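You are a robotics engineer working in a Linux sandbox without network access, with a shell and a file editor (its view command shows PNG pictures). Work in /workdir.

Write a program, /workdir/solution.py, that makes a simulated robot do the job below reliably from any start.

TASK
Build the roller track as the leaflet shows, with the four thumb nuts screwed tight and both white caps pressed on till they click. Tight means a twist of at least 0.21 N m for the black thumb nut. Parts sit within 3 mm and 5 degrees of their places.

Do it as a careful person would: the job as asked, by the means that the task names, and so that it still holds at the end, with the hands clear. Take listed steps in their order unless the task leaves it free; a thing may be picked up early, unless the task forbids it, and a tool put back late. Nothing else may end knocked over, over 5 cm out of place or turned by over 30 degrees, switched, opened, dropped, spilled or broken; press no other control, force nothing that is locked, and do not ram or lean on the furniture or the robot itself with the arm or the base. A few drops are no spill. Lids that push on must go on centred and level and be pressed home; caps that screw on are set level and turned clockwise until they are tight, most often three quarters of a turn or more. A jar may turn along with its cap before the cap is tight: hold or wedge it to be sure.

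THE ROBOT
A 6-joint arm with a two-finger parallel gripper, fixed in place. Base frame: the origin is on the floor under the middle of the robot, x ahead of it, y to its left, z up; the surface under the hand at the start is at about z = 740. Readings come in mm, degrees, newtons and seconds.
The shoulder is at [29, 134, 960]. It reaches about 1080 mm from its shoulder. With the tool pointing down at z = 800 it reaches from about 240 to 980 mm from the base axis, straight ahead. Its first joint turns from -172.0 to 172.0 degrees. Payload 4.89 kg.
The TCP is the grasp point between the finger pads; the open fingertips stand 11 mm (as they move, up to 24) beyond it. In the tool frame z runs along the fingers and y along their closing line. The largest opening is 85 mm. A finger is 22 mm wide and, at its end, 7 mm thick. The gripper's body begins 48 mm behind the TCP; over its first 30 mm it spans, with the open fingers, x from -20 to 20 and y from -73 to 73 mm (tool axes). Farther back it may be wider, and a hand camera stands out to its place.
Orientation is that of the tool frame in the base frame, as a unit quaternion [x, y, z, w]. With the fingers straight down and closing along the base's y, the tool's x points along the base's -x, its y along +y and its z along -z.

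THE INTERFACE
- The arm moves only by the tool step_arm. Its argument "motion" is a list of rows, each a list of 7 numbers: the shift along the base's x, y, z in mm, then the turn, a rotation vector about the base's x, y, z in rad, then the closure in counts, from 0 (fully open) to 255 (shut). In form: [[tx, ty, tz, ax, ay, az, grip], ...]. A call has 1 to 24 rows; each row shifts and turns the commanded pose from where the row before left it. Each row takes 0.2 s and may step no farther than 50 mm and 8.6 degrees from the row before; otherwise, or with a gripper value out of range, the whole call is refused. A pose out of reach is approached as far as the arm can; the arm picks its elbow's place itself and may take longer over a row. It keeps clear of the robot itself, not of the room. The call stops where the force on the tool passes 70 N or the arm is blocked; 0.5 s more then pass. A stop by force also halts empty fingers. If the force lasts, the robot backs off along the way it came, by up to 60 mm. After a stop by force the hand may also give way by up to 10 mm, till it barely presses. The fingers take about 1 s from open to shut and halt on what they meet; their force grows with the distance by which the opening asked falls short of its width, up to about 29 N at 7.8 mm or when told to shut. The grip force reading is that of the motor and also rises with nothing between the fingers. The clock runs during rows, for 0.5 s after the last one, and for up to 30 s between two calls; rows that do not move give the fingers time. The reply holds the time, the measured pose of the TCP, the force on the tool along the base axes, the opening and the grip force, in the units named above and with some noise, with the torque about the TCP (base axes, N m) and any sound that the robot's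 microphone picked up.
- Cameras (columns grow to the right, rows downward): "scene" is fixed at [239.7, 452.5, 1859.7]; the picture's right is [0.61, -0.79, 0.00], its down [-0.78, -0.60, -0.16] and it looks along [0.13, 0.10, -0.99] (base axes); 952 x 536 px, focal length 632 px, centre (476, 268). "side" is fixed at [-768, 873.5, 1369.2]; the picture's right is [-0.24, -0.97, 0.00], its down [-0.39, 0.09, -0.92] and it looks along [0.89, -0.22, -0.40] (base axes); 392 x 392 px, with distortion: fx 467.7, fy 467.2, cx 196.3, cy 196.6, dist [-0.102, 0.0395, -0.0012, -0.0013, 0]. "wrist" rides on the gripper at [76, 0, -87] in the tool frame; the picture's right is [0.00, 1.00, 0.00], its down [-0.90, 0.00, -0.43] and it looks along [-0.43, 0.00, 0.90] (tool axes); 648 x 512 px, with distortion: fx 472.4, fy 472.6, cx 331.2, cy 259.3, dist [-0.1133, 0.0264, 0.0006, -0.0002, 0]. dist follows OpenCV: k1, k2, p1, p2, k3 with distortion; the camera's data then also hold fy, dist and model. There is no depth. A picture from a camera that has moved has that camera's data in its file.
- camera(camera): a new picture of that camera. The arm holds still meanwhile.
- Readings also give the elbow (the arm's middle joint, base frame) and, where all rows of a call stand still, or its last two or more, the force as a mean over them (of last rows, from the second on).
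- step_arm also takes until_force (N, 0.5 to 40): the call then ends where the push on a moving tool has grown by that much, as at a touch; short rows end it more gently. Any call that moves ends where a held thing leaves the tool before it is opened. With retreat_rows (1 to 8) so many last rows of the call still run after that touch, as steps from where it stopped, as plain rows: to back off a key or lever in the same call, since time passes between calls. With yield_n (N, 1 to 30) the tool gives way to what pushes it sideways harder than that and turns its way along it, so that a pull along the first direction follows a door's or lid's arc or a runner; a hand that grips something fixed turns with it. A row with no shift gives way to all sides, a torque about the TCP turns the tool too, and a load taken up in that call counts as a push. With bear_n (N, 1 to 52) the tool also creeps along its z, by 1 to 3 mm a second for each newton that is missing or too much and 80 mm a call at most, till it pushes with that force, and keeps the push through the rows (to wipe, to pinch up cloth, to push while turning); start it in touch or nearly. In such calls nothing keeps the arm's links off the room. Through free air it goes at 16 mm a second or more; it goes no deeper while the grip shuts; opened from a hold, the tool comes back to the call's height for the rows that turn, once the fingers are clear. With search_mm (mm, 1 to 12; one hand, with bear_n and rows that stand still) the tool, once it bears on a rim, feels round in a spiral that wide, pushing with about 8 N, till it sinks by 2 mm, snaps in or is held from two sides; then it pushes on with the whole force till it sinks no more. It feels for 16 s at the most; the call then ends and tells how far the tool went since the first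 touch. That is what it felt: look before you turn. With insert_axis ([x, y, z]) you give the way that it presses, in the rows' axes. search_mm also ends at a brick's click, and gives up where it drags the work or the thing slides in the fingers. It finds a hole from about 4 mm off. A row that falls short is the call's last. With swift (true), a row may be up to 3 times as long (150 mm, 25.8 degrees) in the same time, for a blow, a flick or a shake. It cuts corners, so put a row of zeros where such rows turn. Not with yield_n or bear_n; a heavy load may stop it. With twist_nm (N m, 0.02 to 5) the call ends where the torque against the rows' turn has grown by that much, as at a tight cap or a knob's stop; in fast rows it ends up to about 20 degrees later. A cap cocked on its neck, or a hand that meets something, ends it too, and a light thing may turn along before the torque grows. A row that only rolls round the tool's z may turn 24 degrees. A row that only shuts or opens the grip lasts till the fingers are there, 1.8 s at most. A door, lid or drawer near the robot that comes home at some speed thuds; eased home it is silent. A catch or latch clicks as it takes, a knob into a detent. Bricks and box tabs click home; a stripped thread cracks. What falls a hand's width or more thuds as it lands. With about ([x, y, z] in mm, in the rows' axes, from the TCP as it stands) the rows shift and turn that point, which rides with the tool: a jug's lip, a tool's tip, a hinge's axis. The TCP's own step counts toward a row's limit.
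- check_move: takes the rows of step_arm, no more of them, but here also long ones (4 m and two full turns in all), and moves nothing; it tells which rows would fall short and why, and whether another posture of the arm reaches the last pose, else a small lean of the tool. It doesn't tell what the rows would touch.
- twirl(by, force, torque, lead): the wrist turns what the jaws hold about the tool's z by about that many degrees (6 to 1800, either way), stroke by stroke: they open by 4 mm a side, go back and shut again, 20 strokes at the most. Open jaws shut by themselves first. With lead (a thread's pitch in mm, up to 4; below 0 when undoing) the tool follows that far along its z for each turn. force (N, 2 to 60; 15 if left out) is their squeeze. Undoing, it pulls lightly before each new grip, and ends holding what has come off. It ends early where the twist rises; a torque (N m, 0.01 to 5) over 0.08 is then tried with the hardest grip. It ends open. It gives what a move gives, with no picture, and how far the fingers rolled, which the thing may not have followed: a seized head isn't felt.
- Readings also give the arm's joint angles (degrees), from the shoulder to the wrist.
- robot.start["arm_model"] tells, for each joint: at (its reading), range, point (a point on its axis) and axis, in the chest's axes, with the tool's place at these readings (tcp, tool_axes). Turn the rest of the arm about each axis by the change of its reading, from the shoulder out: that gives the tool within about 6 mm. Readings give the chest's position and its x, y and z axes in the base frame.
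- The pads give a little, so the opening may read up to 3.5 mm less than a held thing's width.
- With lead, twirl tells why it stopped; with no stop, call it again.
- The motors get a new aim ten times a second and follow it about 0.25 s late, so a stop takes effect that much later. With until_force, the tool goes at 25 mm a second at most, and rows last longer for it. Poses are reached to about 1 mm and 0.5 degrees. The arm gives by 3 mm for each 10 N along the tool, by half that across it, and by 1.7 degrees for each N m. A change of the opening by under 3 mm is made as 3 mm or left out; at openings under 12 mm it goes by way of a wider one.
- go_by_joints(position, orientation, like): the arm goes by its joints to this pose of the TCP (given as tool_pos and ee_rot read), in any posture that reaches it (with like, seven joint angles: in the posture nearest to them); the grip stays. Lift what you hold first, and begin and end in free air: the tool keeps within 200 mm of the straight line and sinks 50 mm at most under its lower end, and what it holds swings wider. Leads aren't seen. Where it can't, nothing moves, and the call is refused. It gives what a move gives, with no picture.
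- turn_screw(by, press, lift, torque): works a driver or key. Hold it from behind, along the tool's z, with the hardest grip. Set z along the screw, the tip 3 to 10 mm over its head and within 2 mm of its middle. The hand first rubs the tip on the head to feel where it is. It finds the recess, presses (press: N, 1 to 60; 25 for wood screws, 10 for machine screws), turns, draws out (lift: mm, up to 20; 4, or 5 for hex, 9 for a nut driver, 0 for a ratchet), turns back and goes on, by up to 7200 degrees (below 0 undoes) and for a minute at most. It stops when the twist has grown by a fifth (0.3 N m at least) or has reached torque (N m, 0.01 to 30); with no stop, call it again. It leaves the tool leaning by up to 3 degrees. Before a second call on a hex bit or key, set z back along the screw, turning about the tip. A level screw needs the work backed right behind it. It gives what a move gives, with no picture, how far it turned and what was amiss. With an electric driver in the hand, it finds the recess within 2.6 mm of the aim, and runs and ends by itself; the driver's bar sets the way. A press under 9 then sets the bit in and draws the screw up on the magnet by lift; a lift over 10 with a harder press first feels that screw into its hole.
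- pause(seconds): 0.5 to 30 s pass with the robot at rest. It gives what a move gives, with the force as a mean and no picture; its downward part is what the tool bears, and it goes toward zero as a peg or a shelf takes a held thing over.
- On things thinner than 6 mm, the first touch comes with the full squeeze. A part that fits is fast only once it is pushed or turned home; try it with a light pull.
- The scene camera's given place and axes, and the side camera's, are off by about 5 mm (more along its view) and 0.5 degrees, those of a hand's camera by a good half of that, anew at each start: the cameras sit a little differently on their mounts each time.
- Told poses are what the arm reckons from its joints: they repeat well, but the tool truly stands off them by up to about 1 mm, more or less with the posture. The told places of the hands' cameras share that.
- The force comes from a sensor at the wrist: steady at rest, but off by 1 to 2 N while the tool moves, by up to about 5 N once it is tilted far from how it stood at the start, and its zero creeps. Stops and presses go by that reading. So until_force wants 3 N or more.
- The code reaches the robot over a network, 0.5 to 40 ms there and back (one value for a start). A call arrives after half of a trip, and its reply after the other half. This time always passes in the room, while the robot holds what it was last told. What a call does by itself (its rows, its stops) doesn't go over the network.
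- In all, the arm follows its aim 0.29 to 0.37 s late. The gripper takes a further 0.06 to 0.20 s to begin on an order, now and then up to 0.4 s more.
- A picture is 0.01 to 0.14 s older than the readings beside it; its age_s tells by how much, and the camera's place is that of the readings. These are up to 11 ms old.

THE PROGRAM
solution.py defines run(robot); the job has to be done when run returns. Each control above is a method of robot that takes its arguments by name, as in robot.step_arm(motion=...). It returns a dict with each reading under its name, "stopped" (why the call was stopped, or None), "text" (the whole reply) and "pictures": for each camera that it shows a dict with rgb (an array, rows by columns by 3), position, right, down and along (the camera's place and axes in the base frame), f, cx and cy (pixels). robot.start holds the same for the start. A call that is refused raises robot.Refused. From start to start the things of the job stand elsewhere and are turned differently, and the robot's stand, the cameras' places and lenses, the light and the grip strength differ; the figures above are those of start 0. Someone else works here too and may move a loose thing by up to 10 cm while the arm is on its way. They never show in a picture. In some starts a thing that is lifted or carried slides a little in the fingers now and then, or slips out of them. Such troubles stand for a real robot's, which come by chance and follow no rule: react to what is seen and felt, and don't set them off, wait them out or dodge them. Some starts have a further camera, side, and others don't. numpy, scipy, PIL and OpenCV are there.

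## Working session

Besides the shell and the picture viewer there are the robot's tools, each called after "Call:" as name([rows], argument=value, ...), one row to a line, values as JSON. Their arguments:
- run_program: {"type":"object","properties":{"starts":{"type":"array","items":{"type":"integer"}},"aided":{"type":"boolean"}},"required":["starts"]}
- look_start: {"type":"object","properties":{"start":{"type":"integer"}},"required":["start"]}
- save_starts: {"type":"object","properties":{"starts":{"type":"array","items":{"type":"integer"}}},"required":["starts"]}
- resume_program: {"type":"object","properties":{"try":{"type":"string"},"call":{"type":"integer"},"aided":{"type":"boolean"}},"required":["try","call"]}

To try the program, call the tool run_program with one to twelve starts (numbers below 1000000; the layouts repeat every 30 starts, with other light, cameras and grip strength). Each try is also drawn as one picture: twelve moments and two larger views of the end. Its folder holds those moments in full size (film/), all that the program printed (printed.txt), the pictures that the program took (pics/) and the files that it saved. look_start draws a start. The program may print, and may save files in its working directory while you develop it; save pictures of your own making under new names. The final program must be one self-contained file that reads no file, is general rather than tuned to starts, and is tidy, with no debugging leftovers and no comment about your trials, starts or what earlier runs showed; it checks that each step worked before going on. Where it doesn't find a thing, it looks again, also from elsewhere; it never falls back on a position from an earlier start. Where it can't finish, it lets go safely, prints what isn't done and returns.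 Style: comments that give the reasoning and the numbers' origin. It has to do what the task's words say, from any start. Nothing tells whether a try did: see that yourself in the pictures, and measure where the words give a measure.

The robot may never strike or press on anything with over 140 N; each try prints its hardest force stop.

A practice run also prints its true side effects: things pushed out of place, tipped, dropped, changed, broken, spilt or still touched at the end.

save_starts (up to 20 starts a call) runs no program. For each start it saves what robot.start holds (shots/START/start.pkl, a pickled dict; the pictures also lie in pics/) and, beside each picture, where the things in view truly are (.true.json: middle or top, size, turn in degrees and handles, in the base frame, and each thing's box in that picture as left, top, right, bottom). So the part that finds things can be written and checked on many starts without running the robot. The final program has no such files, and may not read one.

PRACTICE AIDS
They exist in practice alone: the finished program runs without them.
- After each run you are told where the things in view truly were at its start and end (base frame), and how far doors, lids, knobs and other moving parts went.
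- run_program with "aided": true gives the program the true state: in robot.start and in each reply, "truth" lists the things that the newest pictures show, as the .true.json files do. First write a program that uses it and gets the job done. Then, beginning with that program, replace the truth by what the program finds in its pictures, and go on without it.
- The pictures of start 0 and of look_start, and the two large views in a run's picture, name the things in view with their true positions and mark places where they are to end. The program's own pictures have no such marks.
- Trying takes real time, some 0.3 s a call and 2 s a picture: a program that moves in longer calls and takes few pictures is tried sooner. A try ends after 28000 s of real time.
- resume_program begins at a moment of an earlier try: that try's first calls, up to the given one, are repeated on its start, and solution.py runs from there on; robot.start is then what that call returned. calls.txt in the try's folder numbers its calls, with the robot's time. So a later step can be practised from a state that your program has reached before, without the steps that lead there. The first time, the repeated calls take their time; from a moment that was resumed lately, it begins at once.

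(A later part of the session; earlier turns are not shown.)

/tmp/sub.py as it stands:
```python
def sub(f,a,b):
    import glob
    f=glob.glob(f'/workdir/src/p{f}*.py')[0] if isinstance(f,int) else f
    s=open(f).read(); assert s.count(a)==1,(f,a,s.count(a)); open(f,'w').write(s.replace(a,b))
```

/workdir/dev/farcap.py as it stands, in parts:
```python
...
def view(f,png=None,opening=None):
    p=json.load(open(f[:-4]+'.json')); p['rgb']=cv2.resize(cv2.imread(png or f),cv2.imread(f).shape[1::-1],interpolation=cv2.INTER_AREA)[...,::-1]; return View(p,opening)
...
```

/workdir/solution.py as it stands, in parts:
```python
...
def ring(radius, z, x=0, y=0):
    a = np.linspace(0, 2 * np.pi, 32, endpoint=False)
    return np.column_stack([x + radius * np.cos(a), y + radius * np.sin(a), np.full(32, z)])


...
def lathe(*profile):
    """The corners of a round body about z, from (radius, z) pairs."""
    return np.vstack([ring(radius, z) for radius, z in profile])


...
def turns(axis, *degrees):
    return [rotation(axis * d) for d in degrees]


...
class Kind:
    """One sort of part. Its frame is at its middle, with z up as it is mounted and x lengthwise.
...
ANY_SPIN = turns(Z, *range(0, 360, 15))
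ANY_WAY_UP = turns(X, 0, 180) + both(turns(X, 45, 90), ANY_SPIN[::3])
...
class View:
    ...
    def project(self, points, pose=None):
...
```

```bash
cd /workdir; cat src/p5*.py
```

```text
# ---------------------------------------------------------------------------------------------
# The bench: where things are, and the ways between them
# ---------------------------------------------------------------------------------------------

def find_mat(view):
    """The plate's rough pose from a scene picture: the green mat, with the plate as a gap in it,
    is sought as a pattern on the level of the table."""
    step, span = 5, np.arange(-1300, 1300, 5.0)
    grid = np.dstack([*np.meshgrid(span, span), np.full((len(span),) * 2, PLATE_OVER_FLOOR + MAT_Z)])
    green = sample(view.likeness("green"), view.project(grid))
    around = np.dstack(np.meshgrid(*[np.arange(-520, 521, step)] * 2))

    def match(yaw):
        x, y = np.moveaxis(around @ rotation(Z * yaw)[:2, :2], -1, 0)
        outside = np.maximum(np.abs(x) - MAT_X[1], np.abs(y - np.mean(MAT_Y)) - np.ptp(MAT_Y) / 2)
        pattern = np.select([(np.abs(x) < PLATE[0]) & (np.abs(y) < PLATE[1]), outside < 0, outside < 30], [-1, 1, -1])
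        _, best, _, at = cv2.minMaxLoc(cv2.matchTemplate(green, pattern.astype(np.float32), cv2.TM_CCORR))
        return best / (pattern > 0).sum(), yaw, span[at[0]] + 520, span[at[1]] + 520

    rough = max(map(match, range(0, 360, 6)))[1]
    _, yaw, x, y = max(map(match, range(rough - 4, rough + 5)))
    return Pose((x, y, PLATE_OVER_FLOOR), rotation(Z * yaw))


def calibrate(plate, views, z_spread):
    """Fits the plate's pose and the wrist camera's mount together to the edges of plate and mat.
    Views with different turns of the hand tell the two apart. Also gives the median miss in px."""
    outlines = ((rectangle((-PLATE[0], PLATE[0]), (-PLATE[1], PLATE[1]), 0), -1),
                (rectangle(MAT_X, MAT_Y, MAT_Z), 1))
    mount, moved = Pose(), np.zeros(10)
    for reach in (35, 20, 10, 5, 3, 2, 2):
        matches = []
        for view in views:
            view.set_mount(mount, 15 if reach > 5 else 5)
            for corners, green_inside in outlines:
                points, pixels, normals = along_line(view, plate, corners, 5)
                if reach > 3:
                    image, least = green_inside * view.likeness("green"), 0.12
                else:
                    image, least = view.rgb, 6
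                found, _, good = find_edges(view, image, pixels, normals, reach, least)
                if green_inside < 0:    # where the plate's side shows, its top edge is not the outline
                    outward = np.where(np.abs(points[:, :1]) > PLATE[0] - 0.01, X, Y) * np.sign(points)
                    good &= ((plate.inv()(view.pose.p) - points) * outward).sum(1) < -5
                matches.append((view, points[good], found[good], normals[good]))

        def changed(x):
            return plate.nudged(np.r_[x[:3], 0, 0, x[3]]), mount.nudged(x[4:])

        def residuals(x):
            there, camera = changed(x)
            return np.concatenate([((view.project(there(points), view.told @ camera) - found) * normals).sum(1)
                                   for view, points, found, normals in matches])

        # The mount is off by about 3 mm and 0.3 degrees; the table is level.
        step = solve(residuals, [50, 50, z_spread, 5, 3, 3, 3, 0.3, 0.3, 0.3], max(0.4, reach / 5), moved)
        misses = np.abs(residuals(step))
        (plate, mount), moved = changed(step), moved + step
    for view in views:
        view.set_mount(mount)
    return plate, mount, np.median(misses) if len(misses) > 500 else np.inf


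def squared(kind, pose):
    """The same pose with the part's y level if it is round, and its z not downward if it may be either.
    A nut or cap that seems to lean by less than 8 degrees stands flat: the pictures are no better."""
    x, _, z = pose.R.T
    if kind.axis is X:
        return Pose(pose.p, axes(x, unit(Z - x * x[2])))
    if kind.axis is Z:
        return Pose(pose.p, axes(Z, z) if abs(z[2]) < 0.99 else axes(x, Z * np.sign(z[2])))
    if kind in (BAR, STOP) and z[2] < -0.7:
        return pose.nudged(np.r_[0, 0, 0, 180 * X])
    return pose


class Part:
    def __init__(self, kind, pose):
        self.kind, self.pose, self.mounted = kind, pose, False
        self.turned = 0                 # degrees that a nut has been screwed on

    def is_same(self, other):
        return self.kind is other.kind and np.linalg.norm(self.pose.p - other.pose.p) < 12


class Bench:
    """What is known of the table, and the arm's ways and looks over it."""

    HIGHEST = 64                        # over the plate: a cap on its pin
    LEAFLET = unit(np.array([0, 1, -0.5]))      # it leans back by about 30 degrees, from y = 130 on

    def __init__(self, robot):
        self.robot, self.arm = robot, Arm(robot)
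        self.table, self.plate = None, None     # the plate's frame as it lay at first, and as it lies now
        self.mount, self.bias = Pose(), Pose()  # the errors of the camera's told place and of a glance
        self.parts, self.doubtful, self.stale = [], [], False
        self.held, self.grasp = None, None      # the part in the hand and its pose in the tool's frame
        self.lost = None                        # a part that fell, with the place under the hand at the time

    # Ways

    def obstacles(self, *without):
        """(pose, half sizes) of boxes round all that is known, the table and the mat first."""
        return ([(self.table @ pose, half) for pose, half in FURNITURE]
                + [(self.plate @ pose, half) for pose, half in FITTINGS]
                + [(part.pose, part.kind.half) for part in self.parts if part not in (*without, self.held)])

    def leaflet_gap(self, points, radii):
        local = self.table.inv()(points)
        gap = ([0, 130, TABLE_Z] - local) @ self.LEAFLET
        return (np.maximum(gap, np.abs(local[:, 0]) - 320) - radii).min()

    def clearance(self, pose, opening, without=None):
        """The least distance from the hand to anything known."""
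        points, radii = self.arm.balls(pose, opening)
        near = [solid for solid in self.obstacles(without) if box_distance(pose.p, *solid) < 330]
        return min([self.leaflet_gap(points, radii)] + [(box_distance(points, *b) - radii).min() for b in near])

    def aloft(self, pose):
        """The nearest pose, turned alike, that is above everything, off the leaflet and in reach."""
        tops = [part.pose(part.kind.points)[:, 2].max() for part in self.parts if part is not self.held]
        ceiling = max([self.table.p[2] + self.HIGHEST] + tops) + 8
        for _ in range(40):
            points, radii = self.arm.balls(pose, self.arm.opening)
            if self.held:
                points = np.vstack([points, (pose @ self.grasp)(self.held.kind.corners)])
                radii = np.append(radii, np.zeros(8))
            over_table = self.table.inv()(points)[:, 1] + radii > TABLE_Y[0] - 25
            low = ceiling - (points[:, 2] - radii)[over_table].min(initial=np.inf)
            near = 10 - self.leaflet_gap(points, radii)
            far = self.arm.wrist(pose.p, pose.R[:, 2])[2] - self.arm.STRETCH[1]
            if max(low, near, far) < 0.5:
                break
            pose = pose.shifted(max(low, 0) * Z - max(near, 0) * self.table.R[:, 1]
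                                + max(far, 0) * level(self.arm.hub - pose.p))
        return pose

    def travel(self, goal):
        """Up, across and down. The last joint's angle changes evenly, so it never winds up."""
        arm = self.arm
        ends = [(pose.p, pose.R[:, 2], arm.roll(pose)) for pose in (arm.aim, goal)]
        (p0, z0, roll0), (p1, z1, roll1) = ends
        n = int(max(np.linalg.norm(p1 - p0) / 38, np.hypot(roll1 - roll0, angle(z0, z1)) / 7)) + 1
        way = [self.aloft(arm.with_roll(p0 + t * (p1 - p0), unit(z0 + t * (z1 - z0)), roll0 + t * (roll1 - roll0)))
               for t in np.linspace(0, 1, n + 1)]
        arm.move(*way, goal, step=49)

    def fingertip(self, point):
        """The pose of the shut hand, upright if reach allows, whose tips are at a point."""
        out = level(point - self.arm.hub)
        for lean in range(0, 45, 2):
            R = rotation(cross(out, Z) * lean) @ axes(-out, -Z)
            pose = Pose(point - tip_length(0) * R[:, 2], R)
            if self.arm.reaches(pose.shifted(50 * Z)):
                break
        return pose

    # Looks

    def look(self, target, distance, heading=0, slant=25):
        """A wrist picture of a point. heading is the way the camera faces, from straight out; slant
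        its angle from the vertical (25 with the tool upright). Where reach falls short, the hand
        leans out; for a steep view it may rather turn round the line of sight, which keeps the view."""
        out = level(target - self.arm.hub)
        facing = rotation(Z * heading) @ out
        upright = rotation(cross(facing, Z) * (slant - 25)) @ axes(-facing, -Z)
        sight = CAMERA(unit(np.array([0, 0.08, 1])) * distance)     # a little off centre, away from the fingers
        options = itertools.product(range(0, 61, 4), (0, 180, 160, -160) if slant < 10 else (0,))
        for lean, spin in sorted(options, key=lambda option: option[0] + 20 * bool(option[1])):
            R = rotation(cross(out, Z) * lean) @ upright @ rotation(CAMERA.R[:, 2] * spin)
            pose = Pose(target - R @ sight, R)
            if self.arm.reaches(pose):
                break
        if self.arm.closure:            # the jaws open wide only where there is room
            self.arm.move(self.aloft(self.arm.aim))
            self.arm.grip(85)
        self.travel(self.aloft(pose))
        return self.arm.picture(self.mount)

    def overview(self, heading=0):
        """Pictures that cover the mat and the table round it, each spot at least twice."""
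        xs = (-480, -330, -170, 0, 170, 330)
        if self.table.inv()(self.arm.at.p)[0] > 0:
            xs = xs[::-1]
        return [self.look(self.table([x, -85, MAT_Z]), 430, heading, 15) for x in xs]

    def close_views(self, kind, pose):
        """Views from several sides. A long part is seen across, so that both its ends are in the
        picture, and a rail also from behind, as its notches may face either way."""
        if kind.half[0] < 50:
            return [self.look(pose.p, 215, heading) for heading in (-45, 0, 45)]
        along = level(pose.R[:, 0])
        across = bearing(pose.p - self.arm.hub, along) % 180 - 90
        looks = [(-0.35, across, 28), (0.35, across, 5)]
        if kind is RAIL:
            looks.append((0, across - np.copysign(150, across), 35))
        return [self.look(pose.p + shift * kind.half[0] * along, 120 + kind.half[0], heading, slant)
                for shift, heading, slant in looks]

    # The plate

    def find_plate(self):
        """Finds the plate and learns how the camera sits. Gives the pictures that were taken for it."""
        scene = self.robot.start["pictures"]["scene"]
        for _ in range(3):
            self.table = self.plate = find_mat(View(scene))
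            views = self.overview()
            for x, y, heading, slant in ((90, -10, -80, 20), (60, 20, -30, 35), (0, -30, 0, 10),
                                         (-60, 20, 30, 35), (-90, -10, 80, 20)):
                views.append(self.look(self.table([x, y, 0]), 260, heading, slant))
            plate, self.mount, miss = calibrate(self.table, views, 5)
            if miss < 0.6:
                break
            scene = self.robot.camera(camera="scene")["pictures"]["scene"]      # the arm is elsewhere now
        else:
            raise Trouble("the base plate was not found")
        # Pictures mix up the plate's height with the camera's; a light touch on it settles that.
        touch = self.fingertip(plate([0, -50, 0]))
        self.arm.grip(0)
        self.travel(touch.shifted(25 * Z))
        if not self.arm.feel(touch.shifted(-8 * Z), 4):
            raise Trouble("the base plate is not where it was seen")
        self.arm.rest()
        self.table, self.mount, _ = calibrate(plate.shifted((self.arm.at.p - touch.p)[2] * Z), views, 0.01)
        self.plate = self.table
        self.bias = self.glance()[1].inv() @ self.plate
        return views

    def glance(self):
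        """(agreement, pose) of the plate in one picture. It is always the same view of edges that no
        mounted part can hide, so its error of about 1 mm stays the same too, and is taken out."""
        view = self.look(self.plate.p, 330, bearing(self.plate.p - self.arm.hub, self.plate.R[:, 1]), 30)
        view.hide([self.plate(hull) for hull in TRACK], 3)
        view.hide([part.pose(part.kind.points) for part in self.parts if not part.mounted], 3)
        agreement, pose = likeliest(BASE, [fit(BASE, self.plate, [view], FLAT, r) for r in (NARROW, WIDE)], [view])
        return agreement, pose @ self.bias

    def follow_plate(self):
        """The plate lies loose on the mat, so it is looked at again after every step and every mishap.
        Glances differ by up to 0.7 mm; only a greater change is taken over, and then checked by another."""
        was, headings = self.plate, [0, 25]
        for _ in range(6):
            agreement, seen = self.glance()
            if agreement > 0.65:
                if np.linalg.norm(seen(BASE.points) - self.plate(BASE.points), axis=1).max() < 1:
                    break
                self.plate = seen
            elif headings:
                views = self.overview(headings.pop(0))[1:5]
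                guesses = [was @ Pose(shift) for shift in box(range(-100, 101, 25), range(-100, 101, 25), [0])]
                self.plate = likeliest(BASE, [fit(BASE, guess, views, FLAT) for guess in guesses], views)[1]
        else:
            self.plate = was
            raise Trouble("the base plate is not to be seen")
        for part in self.parts:
            if part.mounted:
                part.pose = self.plate @ was.inv() @ part.pose

    # Loose parts

    def ground(self, points):
        """The points moved up or down on to the table, the mat, the plate or the track."""
        local = self.plate.inv()(points)
        local[..., 2] = np.select([(np.abs(local[..., :2]) < PLATE).all(-1),
                                   within(self.table.inv()(points), MAT_X, MAT_Y)], [0, MAT_Z], TABLE_Z)
        for part in self.parts:
            if part.mounted and part.kind in (RAIL, ROLLER):        # 10 wider, which bridges the gaps between them
                over = (np.abs(part.pose.inv()(points)[..., :2]) < part.kind.half[:2] + 10).all(-1)
                top = part.pose.p[2] + part.kind.half[2] - self.plate.p[2]
                local[..., 2] = np.where(over, np.maximum(local[..., 2], top), local[..., 2])
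        return self.plate(local)

    def colour_map(self, kind, views, grid):
        """How much of a kind's colour the views show at each point of a grid, and where none sees it."""
        known = [part.pose(part.kind.points) for part in self.parts if part.mounted and part.kind is kind]
        if kind in (CAP, NUT):          # a roller's gleam is as white as a cap, its ends are as black as a nut
            known += [part.pose(ROLLER.points) for part in self.parts if part.kind is ROLLER]
        if kind is NUT:                 # and so is the plate
            known.append(self.plate(np.vstack([BASE.points, BASE.points + MAT_Z * Z])))
        liked, seen = np.zeros((2, *grid.shape[:2]), np.float32)
        for view in views:
            likeness = view.likeness(kind.colour) * view.free
            for points in known:
                cv2.fillConvexPoly(likeness, cv2.convexHull(view.project(points).astype(np.int32)), 0)
            pixels = view.project(grid)
            liked += sample(likeness, pixels)
            seen += sample(view.free, pixels)
        local = self.table.inv()(grid)  # the floor and the leaflet show all colours
        liked *= within(local, TABLE_X, TABLE_Y) & ~within(local, (-320, 320), (125, np.inf))
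        return liked / np.maximum(seen, 1), seen == 0

    def sightings(self, kind, views, near=None):
        """(score, rough pose), best first, where the views show a kind's colour within its footprint
        and not round it. The search covers the table, or 250 mm round the point `near`."""
        step = 2
        low, high = np.array([-640, -420]), np.array([640, 380])
        if near is not None:
            low, high = (self.table.inv()(near)[:2] + side * 250 for side in (-1, 1))
        x, y = np.meshgrid(*(np.arange(a, b, step) for a, b in zip(low, high)))
        middle = self.ground(self.table(np.dstack([x, y, 0 * x]))) + kind.half[2] * Z
        # Of a roller it is the upper side that looks like steel.
        liked, unseen = self.colour_map(kind, views, middle + 9 * Z * (kind is ROLLER))
        length, width = (71, 11) if kind is ROLLER else kind.half[:2]
        span = np.arange(-int(length / step) - 6, int(length / step) + 7) * step
        around = np.dstack(np.meshgrid(span, span))
        scores, yaws = np.zeros((2, *x.shape))
        for yaw in [0] if kind.axis is Z else range(0, 180, 2 if length > 100 else 4):
            local = np.abs(around @ rotation(Z * yaw)[:2, :2])
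            outside = np.linalg.norm(local, axis=-1) - width if kind.axis is Z else (local - [length, width]).max(-1)
            inner, rim = outside < 0, (outside > 5) & (outside < 10)
            score = (cv2.filter2D(liked, -1, inner / inner.sum())
                     - cv2.filter2D(liked + unseen, -1, rim / rim.sum()))
            yaws[score > scores] = yaw
            scores = np.maximum(scores, score)
        found = []
        while len(found) < kind.count + 4 and scores.max() > (0.3 if kind.axis is Z else 0.4):
            at = np.unravel_index(scores.argmax(), scores.shape)
            pose = Pose(middle[at], self.table.R @ rotation(Z * yaws[at]))
            found.append((scores[at], pose))
            scores[box_distance(middle, pose, kind.half + 60 * Z) < 7] = 0
        return found

    def missing(self, kind):
        return kind.count - sum(part.kind is kind and part.mounted for part in self.parts)

    def survey(self, views):
        """Finds the loose parts anew. Weak sightings are kept apart, to be looked at if need be."""
        self.parts, self.doubtful, self.stale = [part for part in self.parts if part.mounted], [], False
        for kind in filter(self.missing, KINDS):
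            for rank, (score, pose) in enumerate(self.sightings(kind, views)):
                part = Part(kind, fit(kind, pose, views, (8, 8, 3, 3, 3, 3)))
                (self.parts if rank < self.missing(kind) and score > 0.55 else self.doubtful).append(part)

    def inspect(self, part):
        """Measures a part from close by. Tells whether one was found about where it was thought to be."""
        kind = part.kind
        for _ in range(2):
            views = self.close_views(kind, part.pose)
            found = [pose for _, pose in self.sightings(kind, views, part.pose.p)]
            if not found:
                return False
            rough = min(found, key=lambda pose: np.linalg.norm(pose.p - part.pose.p))
            centred = np.linalg.norm((rough.p - part.pose.p)[:2]) < 25
            part.pose = rough
            if centred:
                break
        agreement, pose = measure(kind, [rough @ kind.lying(lie) for lie in kind.lies], views)
        if kind in (RAIL, BAR):
            # Long edges fit anywhere along their length, and a rail's four ways round share one
            # outline. Only ends, holes and notches tell, and a fit finds those within 4 mm.
            flips = both(turns(X, 0, 180), END_FOR_END) if kind is RAIL else turns(X, 0)
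            guesses = [pose @ Pose(shift * X, flip) for shift in range(-40, 41, 8) for flip in flips]
            agreement, pose = likeliest(kind, [fit(kind, guess, views, FREE, NARROW) for guess in guesses], views)
        part.pose = squared(kind, pose)
        # Print on the mat and gleams on the track may fit too, but only as a part that is sunk into them.
        fixed = self.obstacles(*[other for other in self.parts if not other.mounted])
        return agreement > 0.55 and min(box_distance(pose.p, *solid) for solid in fixed) > kind.half.min() - 4

    def on_plate(self, part):
        return (np.abs(self.plate.inv()(part.pose.p)[:2]) < PLATE).all()

    def loose(self, kind):
        """Yields the loose parts of a kind, each freshly measured: first what has fallen or lies in
        the way on the plate, then the nearer ones, which makes room for a hand that leans."""
        if self.stale:
            self.survey(self.overview())
        sure = sorted((part for part in self.parts if not part.mounted),
                      key=lambda part: (not self.on_plate(part), np.linalg.norm(part.pose.p - self.arm.hub)))
        candidates, found, self.lost = [self.lost] * bool(self.lost) + sure + self.doubtful, [], None
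        for part in candidates:
            if part.kind is kind and len(found) < self.missing(kind) and not any(map(part.is_same, found)):
                self.parts = [other for other in self.parts if other is not part]
                self.doubtful = [other for other in self.doubtful if other is not part]
                if self.inspect(part) and not any(map(part.is_same, found)):
                    self.parts = [other for other in self.parts if other.mounted or not part.is_same(other)] + [part]
                    found.append(part)
                    yield part
```

```bash
cd /workdir; cat src/p6*.py
```

```text
# ---------------------------------------------------------------------------------------------
# Taking parts up and putting them down
# ---------------------------------------------------------------------------------------------

def way_out(tool):
    """The direction in which the hand comes and goes: as near to straight up as the pads allow."""
    y = tool.R[:, 1]
    return unit(Z - y * y[2])


def grasps(kind, floors, pitches=None):
    """(cost, the tool's pose in the part's frame) for the ways to hold a part. floors lists, in the
    part's frame, each way that is up while it is held, and how far the pads must keep above its foot."""
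    low, high = kind.band
    line = np.linspace(low, high, 15)[:, None] * Z
    pitches = pitches or (range(-180, 180, 5) if kind.axis is Z else range(-40, 41, 10))
    for pitch, side, along, depth in itertools.product(pitches, (1, -1), kind.holds, (1, -2, -4.5)):
        z = rotation(Y * pitch) @ -Z
        if any(angle(-z, up) > STEEPEST for up, _ in floors):
            continue
        x = cross(side * Y, z)
        middle = -side * along * X
        tip = middle + (low + high) / 2 * Z + ((high - low) / 2 + depth) * z
        for up, gap in floors * 2:
            lowest = tip @ up - 11 * abs(x @ up) - (kind.width / 2 + 5) * abs(up[1])
            tip += up * [1, 0, 1] / (1 - up[1] ** 2) * max(0, (kind.points @ up).min() + gap - lowest)
        covered = (((line + middle - tip) @ z < 0) & (np.abs((line + middle - tip) @ x) < 11)).mean()
        if covered > 0.3:
            cost = 30 * (1 - covered) + 20 * bool(along) + 5 * (1 - depth)
            yield cost, Pose(tip - tip_length(kind.width) * z, np.column_stack([x, side * Y, z]))


class Handling(Bench):
    """Goals are lists of (cost, pose) for a part; a grasp is the tool's pose in the part's frame."""

    HOVER = 45
    BERTH = 1.5                         # that the fingers keep from other things, where they can

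    def __init__(self, robot):
        super().__init__(robot)
        self.failed = []                # poses of the hand in which it did not get hold of a part
        self.berth = self.BERTH

    def hand_cost(self, tool, rise):
        """What speaks against this pose of the hand, or None where it or the way to it is out of reach."""
        lean, slack = tilt(tool, -Z), 5 * bool(self.held)       # a part is never held quite as it was planned
        poses = [tool.shifted(rise * way) for way in (0, Z, way_out(tool))]
        if lean > STEEPEST + slack or not all(self.arm.reaches(pose, slack) for pose in poses):
            return None
        roll = abs(self.arm.roll(tool))
        tried = sum(np.linalg.norm(tool.p - other.p) < 8 and np.abs(tool.R - other.R).max() < 0.2
                    for other in self.failed)
        return lean + lean ** 2 / 100 + 0.04 * roll + 0.1 * max(0, roll - 120) + 25 * tried

    def room(self, tool, part, margins):
        """The first of the margins by which the jaws can stand wider than the part on their way in.
        Once it is held there is less choice, and the fingers feel their way."""
        least = -3 if self.held else self.berth
        if self.clearance(tool, part.kind.width, part) < min(least, 0):     # the tips swing forward as they shut
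            return None
        for margin in margins:
            if all(self.clearance(tool.shifted(h * way_out(tool)), part.kind.width + margin, part) > least
                   for h in (0, 12, 30)):
                return margin
        return None

    def best_goal(self, part, grasp, goals, rise):
        """The best of the goals for a part that is held so, with the hand's cost added, or None."""
        options = [(cost, self.hand_cost(goal @ grasp, rise), goal) for cost, goal in goals]
        options = sorted(((cost + more, goal) for cost, more, goal in options if more is not None), key=lambda o: o[0])
        return next((option for option in options[:40] if self.room(option[1] @ grasp, part, (5,))), None)

    def plan(self, part, goals, rise, gap=3, ways=None):
        """The best (part's pose, grasp, margin) that also leads to one of the goals, or None."""
        up = goals[0][1].R[2]
        kind, options = part.kind, []
        # A hand that must lean across a block can take it askew, with wider jaws: the pads tip it square.
        for spin, skew in itertools.product(kind.alike, (0, 7, -7, 14, -14, 21, -21) if kind.axis is None else (0,)):
            pose = part.pose @ Pose(R=spin @ rotation(X * skew))
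            margins = [m for m in (16, 11, 7, 4) if m >= 4 + 2 * np.ptp(kind.band) * np.sin(np.radians(abs(skew)))]
            for cost, grasp in ways or grasps(kind, [(pose.R[2], 2.2), (up, gap)]):
                more = self.hand_cost(pose @ grasp, self.HOVER)
                if more is not None:
                    cost += more + 4 * abs(skew)
                    options.append((cost, angle(-grasp.R[:, 2], up), pose, grasp, margins or [16]))
        best, placings = (np.inf, None), {}
        for cost, least, pose, grasp, margins in sorted(options, key=lambda option: option[0] + option[1]):
            if cost + least > best[0]:
                break
            key = tuple(np.round([*grasp.p, *grasp.R[:, 0]], 1))
            if placings.get(key, True) and (margin := self.room(pose @ grasp, part, margins)):
                if key not in placings:
                    placings[key] = self.best_goal(part, grasp, goals, rise)
                if placings[key] and (total := cost + placings[key][0] + 80 / margin) < best[0]:
                    best = total, (pose, grasp, margin)
        return best[1]

    def ease(self, tool, force, way, stages):
        """Comes up to a pose against `way`, by feel and in stages, each of which mends the aim.
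        Tells whether it touched something."""
        return any(self.arm.feel(tool.shifted(height * way), force, 4) for height in stages)

    def rise(self):
        """Goes up by feel, so that nothing is dragged along. Tells whether the hand came free.
        8 N is well over the weight of any part, and less than it takes to lift the plate."""
        return not self.arm.feel(self.aloft(self.arm.aim).shifted(Z), 8, 20)

    def holding(self, kind):
        return -4.5 < self.arm.opening - kind.width < 2      # the pads give by up to 3.5

    def take(self, part, pose, grasp, margin):
        """Grips the part and lifts it."""
        arm, kind, tool = self.arm, part.kind, pose @ grasp
        way = way_out(tool)
        self.travel(tool.shifted(self.HOVER * way))
        view = arm.picture(self.mount)
        there = squared(kind, pose) if kind.axis is X else part.pose
        if likeliest(kind, [fit(kind, there, [view], (1,) * 6, NARROW)], [view])[0] < 0.45:
            self.failed.append(tool)
            raise Trouble(f"the {kind.name} is no longer where it was")
        arm.grip(kind.width + margin)
        blocked = self.ease(tool, 6, way, (20, 8, 0)) and way @ (arm.at.p - tool.p) > 2.5
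        if not blocked:
            arm.grip(0)
        if blocked or not self.holding(kind):
            self.failed.append(tool)
            self.let_go(kind, margin)
            raise Trouble(f"the fingers did not get round the {kind.name}")
        # The pads turn the part square to them and bring it to their middle.
        held = arm.at.inv() @ pose
        held = held.turned(swing(held.R[:, 1], grasp.R[1]), held(grasp.p * [1, 0, 0]))
        part.pose, self.held, self.grasp = pose, part, held.shifted(-held(grasp.p * [1, 0, 0])[1] * Y)
        if not self.rise():
            self.failed.append(tool)
            raise Trouble(f"the {kind.name} is caught on something")

    def has_slid(self):
        """Looks how the part sits in the fingers, and notes a change. A block can slide and turn in the
        plane of the pads. A round part hangs from its middle, so it only slides down; of the shiny
        roller one picture can't tell that, and it is left to be felt."""
        kind, view = self.held.kind, self.arm.picture(self.mount)
        spread = (0.01 if kind is BAR else 8, 0.3, 8, 0.2, 10, 0.1)     # a bar shows no mark along its length
        if kind.axis is not None:
            spread = (0.01, 0.3, 8, 0.01, 0.01, 0.01)
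        guess = view.tool @ self.grasp
        agreement, pose = likeliest(kind, [fit(kind, guess, [view], spread, r) for r in (NARROW, WIDE)], [view])
        if agreement < 0.3 or not self.holding(kind):
            raise Trouble(f"the {kind.name} is not in the fingers as it should be")
        slid = np.linalg.norm(pose(kind.corners) - guess(kind.corners), axis=1).max()
        if slid > 1.8 and kind is not ROLLER:       # a picture is good to about 0.5
            self.grasp = view.tool.inv() @ pose
            return True
        return False

    def release(self, kind, margin):
        if self.held:
            self.held.pose, self.held = self.arm.at @ self.grasp, None
        self.arm.grip(kind.width + margin)

    def let_go(self, kind, margin=7):
        """Opens just enough and withdraws."""
        self.release(kind, margin)
        if self.arm.feel(self.arm.aim.shifted(25 * way_out(self.arm.aim)), 8, 10):
            raise Trouble(f"the fingers did not come off the {kind.name}")

    def bring(self, goals, rise):
        """Carries the held part to `rise` over the best goal and looks at it again.
        Gives that goal, and the tool's pose for it."""
        for _ in range(3):
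            option = self.best_goal(self.held, self.grasp.inv(), goals, rise)
            if option is None:
                raise Trouble(f"the {self.held.kind.name} can't be brought to its place as it is held")
            goal = option[1]
            self.travel((goal @ self.grasp.inv()).shifted(rise * Z))
            if not self.has_slid():
                break
        return goal, goal @ self.grasp.inv()

    def spots(self, part, count):
        """Upright poses on the mat, near the part and the robot and with room all round."""
        kind = part.kind
        grid = box(np.arange(-410, 200, 15), np.arange(-205, 100, 15), [MAT_Z + kind.half[2]])
        places, found = self.table(grid), []
        for yaw in (0,) if kind.axis is Z else (0, 90):
            skin = grid[:, None] + fill(kind.corners, 25) @ rotation(Z * yaw).T
            room = np.min([box_distance(self.table(skin), *solid) for solid in self.obstacles(part)[2:]], (0, 2))
            edge = np.minimum(skin[..., :2] - [MAT_X[0], MAT_Y[0]], [MAT_X[1], MAT_Y[1]] - skin[..., :2]).min((1, 2))
            costs = (0.02 * np.linalg.norm(places - part.pose.p, axis=1) + 0.3 * np.maximum(60 - room, 0)
                     + 0.3 * np.maximum(40 - edge, 0) + 0.03 * np.linalg.norm(places - self.arm.hub, axis=1))
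            found += [(cost, Pose(place, self.table.R @ rotation(Z * yaw)))
                      for cost, place, free in zip(costs, places, (room > 15) & (edge > 3)) if free]
        chosen = []
        for cost, pose in sorted(found, key=lambda spot: spot[0]):
            if len(chosen) < count and all(np.linalg.norm(pose.p - other.p) > 40 for _, other in chosen):
                chosen.append((cost, pose))
        return chosen

    def shift(self, part, goals, gap, rise=30):
        """Sets a part down on one of the goals on the mat, still holding it. Tells whether there was a way."""
        plan = goals and self.plan(part, goals, rise, gap)
        if plan:
            self.take(part, *plan)
            self.ease(self.bring(goals, rise)[1], 3.5, Z, (12, 3, -2))
        return bool(plan)

    @contextlib.contextmanager
    def stand_in(self, part, depth):
        """Puts a plain block in the stead of a fallen one, with its z up as it lies and its y the way
        that it has to fall. It is to be held by its top `depth` mm."""
        kind, (_, y, z), on_side = part.kind, part.pose.R.T, tilt(part.pose) < 135
        up, fall = (np.sign(y[2]) * y, -z) if on_side else (-z, y)
        size = 2 * kind.half[[0, 2, 1] if on_side else [0, 1, 2]]
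        plain = Kind(kind.name, kind.colour, 1, size, band=(size[2] / 2 - depth, size[2] / 2), lies=[],
                     alike=turns(Z, 0) if on_side and kind is RAIL else END_FOR_END)
        other = Part(plain, Pose(part.pose.p, axes(cross(fall, up), up)))
        inside = other.pose.inv() @ part.pose
        self.parts[self.parts.index(part)] = other
        try:
            yield other
        finally:
            self.parts[self.parts.index(other)] = part
            part.pose = other.pose @ inside

    def topple(self, part):
        """Turns a rail or bar on to its next face. The pads can't get under it, so it is taken by its
        top and stood on one edge, leaning as far as the lower finger has room. The jaws loosen, and
        the hand draws away on an arc round that edge."""
        # At 45 degrees a block that is higher than wide falls by itself. A rail on its side is wider
        # than high, so the upper pad has to push it over, from a deeper and closer hold.
        depth, lean, slack = (7, 30, 2) if part.kind is RAIL and tilt(part.pose) < 135 else (4.5, 45, 4)
        spots, roll = self.spots(part, 12), rotation(X * -lean)
        with self.stand_in(part, depth) as other:
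            _, width, height = 2 * other.kind.half
            lift = -(other.kind.corners @ roll[2]).min() - part.kind.half[2]
            goals = [(cost, spot @ Pose(lift * Z, end @ roll)) for cost, spot in spots for end in END_FOR_END]
            if not self.shift(other, goals, -np.inf, 70):           # reach is needed for the drawing away
                return False
            self.release(other.kind, slack)
            spoke = np.array([0, -width, height - depth])           # from the edge to the upper pad's tip
            arc = np.linspace(0, np.degrees(np.arctan2(width, height)) + 15 - lean, 6)      # 15 past the balance
            poses = [self.arm.aim.shifted(other.pose.R @ (R @ spoke - spoke)) for R in turns(-X, *arc[1:])]
            away = poses[-1].shifted(12 * (level(other.pose.R[:, 1]) + Z))
            self.arm.send(self.arm.rows(poses + [away], 3), until_force=10)
            self.let_go(other.kind, 8)
        return True

    def upend(self, part):
        """The end stop lies too flat to be toppled. It is stood on its end, from where it can be turned upright."""
        goals = [(cost, spot @ STOP.lying(R)) for cost, spot in self.spots(part, 3)
                 for R in both(turns(Y, -90), turns(Z, *range(0, 360, 30)))]
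        with self.stand_in(part, 12) as other:
            if not self.shift(other, goals, 2.2):
                return False
            self.let_go(other.kind)
        return True

    def restage(self, part):
        """Brings a part a step nearer to standing upright and handy on the mat, if there is a way. A turn about
        the closing line is limited to some 120 degrees, so one that is upside down goes by way of its side."""
        kind = part.kind
        if kind in (RAIL, BAR) and tilt(part.pose) > 45:
            return self.topple(part)
        if kind is STOP and abs(part.pose.R[2, 1]) > 0.7 and not self.upend(part):
            return False
        spots = self.spots(part, 3)
        upright = [Pose(R=spin) for spin in (kind.alike if kind.axis is Z else END_FOR_END)]
        # On its side, its top is to point across or towards the robot, from where it is then taken.
        on_side = [kind.lying(R) for R in both(turns(Y, -90), turns(Z, *range(0, 181, 30)))]
        # Where the leaning pads' corners would meet the mat first, the part is let go just above it.
        for lies, fall in itertools.product([upright, on_side] if kind.axis is Z else [upright], (0, 6)):
            goals = [(cost, (spot @ lie).shifted(fall * Z)) for cost, spot in spots for lie in lies]
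            if self.shift(part, goals, 2.2 - fall):
                self.let_go(kind)
                return True
        return False

    def fetch(self, kind, goals, rise, ways=None):
        """Finds a loose part and takes it so that it can be brought to one of the goals. Where none
        can be had, the table is looked at from other sides, and the fingers make do with less room."""
        headings, self.berth = [0, 25, -25], self.BERTH
        for _ in range(7):
            awkward = []
            for part in self.loose(kind):
                plan = tilt(part.pose) < (8 if kind.axis is Z else 45) and self.plan(part, goals, rise, 3, ways)
                if plan:
                    self.take(part, *plan)
                    return part
                awkward.append(part)
                if self.on_plate(part):
                    break
            if not any(map(self.restage, awkward)):
                if not headings:
                    break
                self.survey(self.overview(headings.pop(0)))
                self.berth -= 1.5 * bool(awkward)
        raise Trouble(f"there is no {kind.name} that can be taken")

    def recover(self):
        """After trouble: what is still in the fingers goes back where it lay, unless it is caught,
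        and the hand gets clear. Anything may have moved, so all is looked at anew."""
        arm, part = self.arm, self.held
        self.stale = True
        arm.rest()
        if part and not self.holding(part.kind):
            under = arm.at @ self.grasp
            self.lost = Part(part.kind, Pose(self.ground(under.p) + part.kind.half[2] * Z, axes(under.R[:, 0], Z)))
            self.held = None
        elif part:
            if self.rise():
                tool = part.pose @ self.grasp.inv()
                self.travel(tool.shifted(40 * Z))
                self.ease(tool, 4, Z, (12, 0))
            self.let_go(part.kind)
        if not self.rise():
            arm.grip(min(85, arm.opening + 12))
            if not self.rise():
                raise Trouble("the hand is caught")
        self.follow_plate()
```

```bash
cd /workdir; cat /tmp/sub.py; cat > /tmp/e38.py <<'EOF'
import sys; sys.path.insert(0,'/tmp')
from sub import sub
sub(2, '''    axis     the axis that it is round about, if any
''', '''    axis     the axis that it is round about, if any
    core     if its colour can't be told at its outline: how far that is shrunk towards its middle to take it
''')
sub(2, '''holds=(0,), axis=None,
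                 hulls''', '''holds=(0,), axis=None, core=None,
                 hulls''')
sub(2, '''        self.band, self.holds, self.lies, self.alike, self.axis = band, holds, lies, alike, axis
''', '''        self.band, self.holds, self.lies, self.alike, self.axis, self.core = band, holds, lies, alike, axis, core
''')
sub(2, '''CAP = Kind("cap", "white", 2, (16, 16, 17), band=(-8.5, 5.5), holds=(0, 5), lies=ANY_WAY_UP, alike=ANY_SPIN, axis=Z,
           hulls=[lathe((8, -8.5), (8, 5.5), (5, 8.5))], holes=[(ring(4.2, -8.5), -Z)])
ROLLER = Kind("roller", "steel", 6, (172, 25, 25), band=(-7, 7), lies=turns(X, 0), axis=X,
''', '''# A cap's shaded sides take on the mat's green, and a roller's flanks mirror what is round it.
CAP = Kind("cap", "white", 2, (16, 16, 17), band=(-8.5, 5.5), holds=(0, 5), lies=ANY_WAY_UP, alike=ANY_SPIN, axis=Z,
           core=0.3, hulls=[lathe((8, -8.5), (8, 5.5), (5, 8.5))], holes=[(ring(4.2, -8.5), -Z)])
ROLLER = Kind("roller", "steel", 6, (172, 25, 25), band=(-7, 7), lies=turns(X, 0), axis=X, core=(0.9, 0.3, 0.3),
''')
sub(3, '''                # A roller's flanks mirror what is round it, so its colour is taken nearer to its middle.
                inside = view.project(pose(points * (0.9, 0.3, 0.3))) if kind is ROLLER else pixels - 3 * normals
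''', '''                inside = view.project(pose(points * kind.core)) if kind.core else pixels - 3 * normals
''')
EOF
python3 /tmp/e38.py; ./build final; awk 'length>120' solution.py; python3 -c "import solution"; cp solution.py /tmp/final_038.py; cat /tmp/cap2.py; ls runs 2>/dev/null | tail -5; ls
```

```text
def sub(f,a,b):
    import glob
    f=glob.glob(f'/workdir/src/p{f}*.py')[0] if isinstance(f,int) else f
    s=open(f).read(); assert s.count(a)==1,(f,a,s.count(a)); open(f,'w').write(s.replace(a,b))
1637 solution.py
import os; os.environ['OMP_NUM_THREADS']='1'; os.environ['OPENBLAS_NUM_THREADS']='1'
import sys; sys.path.insert(0,'/workdir/dev')
from replay import *
import util
from multiprocessing import Pool
cv2.setNumThreads(1)
def parts(pose,views):
    h={k:[] for k in ('edge','in.3','max','line')}
    for view in views:
        for sort, points, pixels, normals, found, seen, good in match_lines(view, CAP, pose, 3):
            h['line'].extend((good * np.exp(-((found - pixels) ** 2).sum(1) / 3))[seen])
            if sort=='outline':
                W=view.likeness('white')
                a=sample(W,(pixels-3*normals)[None])[0][seen]; b=sample(W,view.project(pose(points*0.3))[None])[0][seen]
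                h['edge'].extend(a); h['in.3'].extend(b); h['max'].extend(np.maximum(a,b))
    return np.array([np.mean(v) if len(v) else 0 for v in h.values()])
def one(run):
    job=rebuild(run,15); ns=numbers(run); L=job.table.inv(); out=[]
    ns=[n for n in ns if 840<n<1200] if run.endswith('183') else ns[-32:]
    T={}
    for n in ns:
        p=json.load(open(f'/workdir/runs/{run}/pics/{n:03d}_wrist.json')); T[n]=np.array(p['position'])+215*unit(np.array(p['along'])+0.08*np.array(p['down']))
    i=0
    while i<len(ns)-2:
        t=ns[i:i+3]
        if np.ptp([T[n] for n in t],axis=0).max()<8 and L(T[t[1]])[2]<40:
            views=[job.view(n) for n in t]; job.close_views=lambda *a: views
            part=Part(CAP,Pose(T[t[1]]))
            if job.sightings(CAP,views,part.pose.p):
                ok=job.inspect(part)
                fixed=job.obstacles(); free=min(box_distance(part.pose.p,*s) for s in fixed)>4
                if np.linalg.norm(part.pose.p-T[t[1]])<40: out.append((run,t,bool(ok),bool(free),L(part.pose.p),tilt(part.pose),parts(part.pose,views)))
            i+=3
        else: i+=1
    return out
pickle.dump(one(sys.argv[1]),open(f'/tmp/cap2_{sys.argv[1]}.pk','wb'))
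037_start181
037_start183
037_start186
037_start189
037_start196
F
L
__pycache__
build
dev
pics
runs
shots
solution.py
src
start0
```

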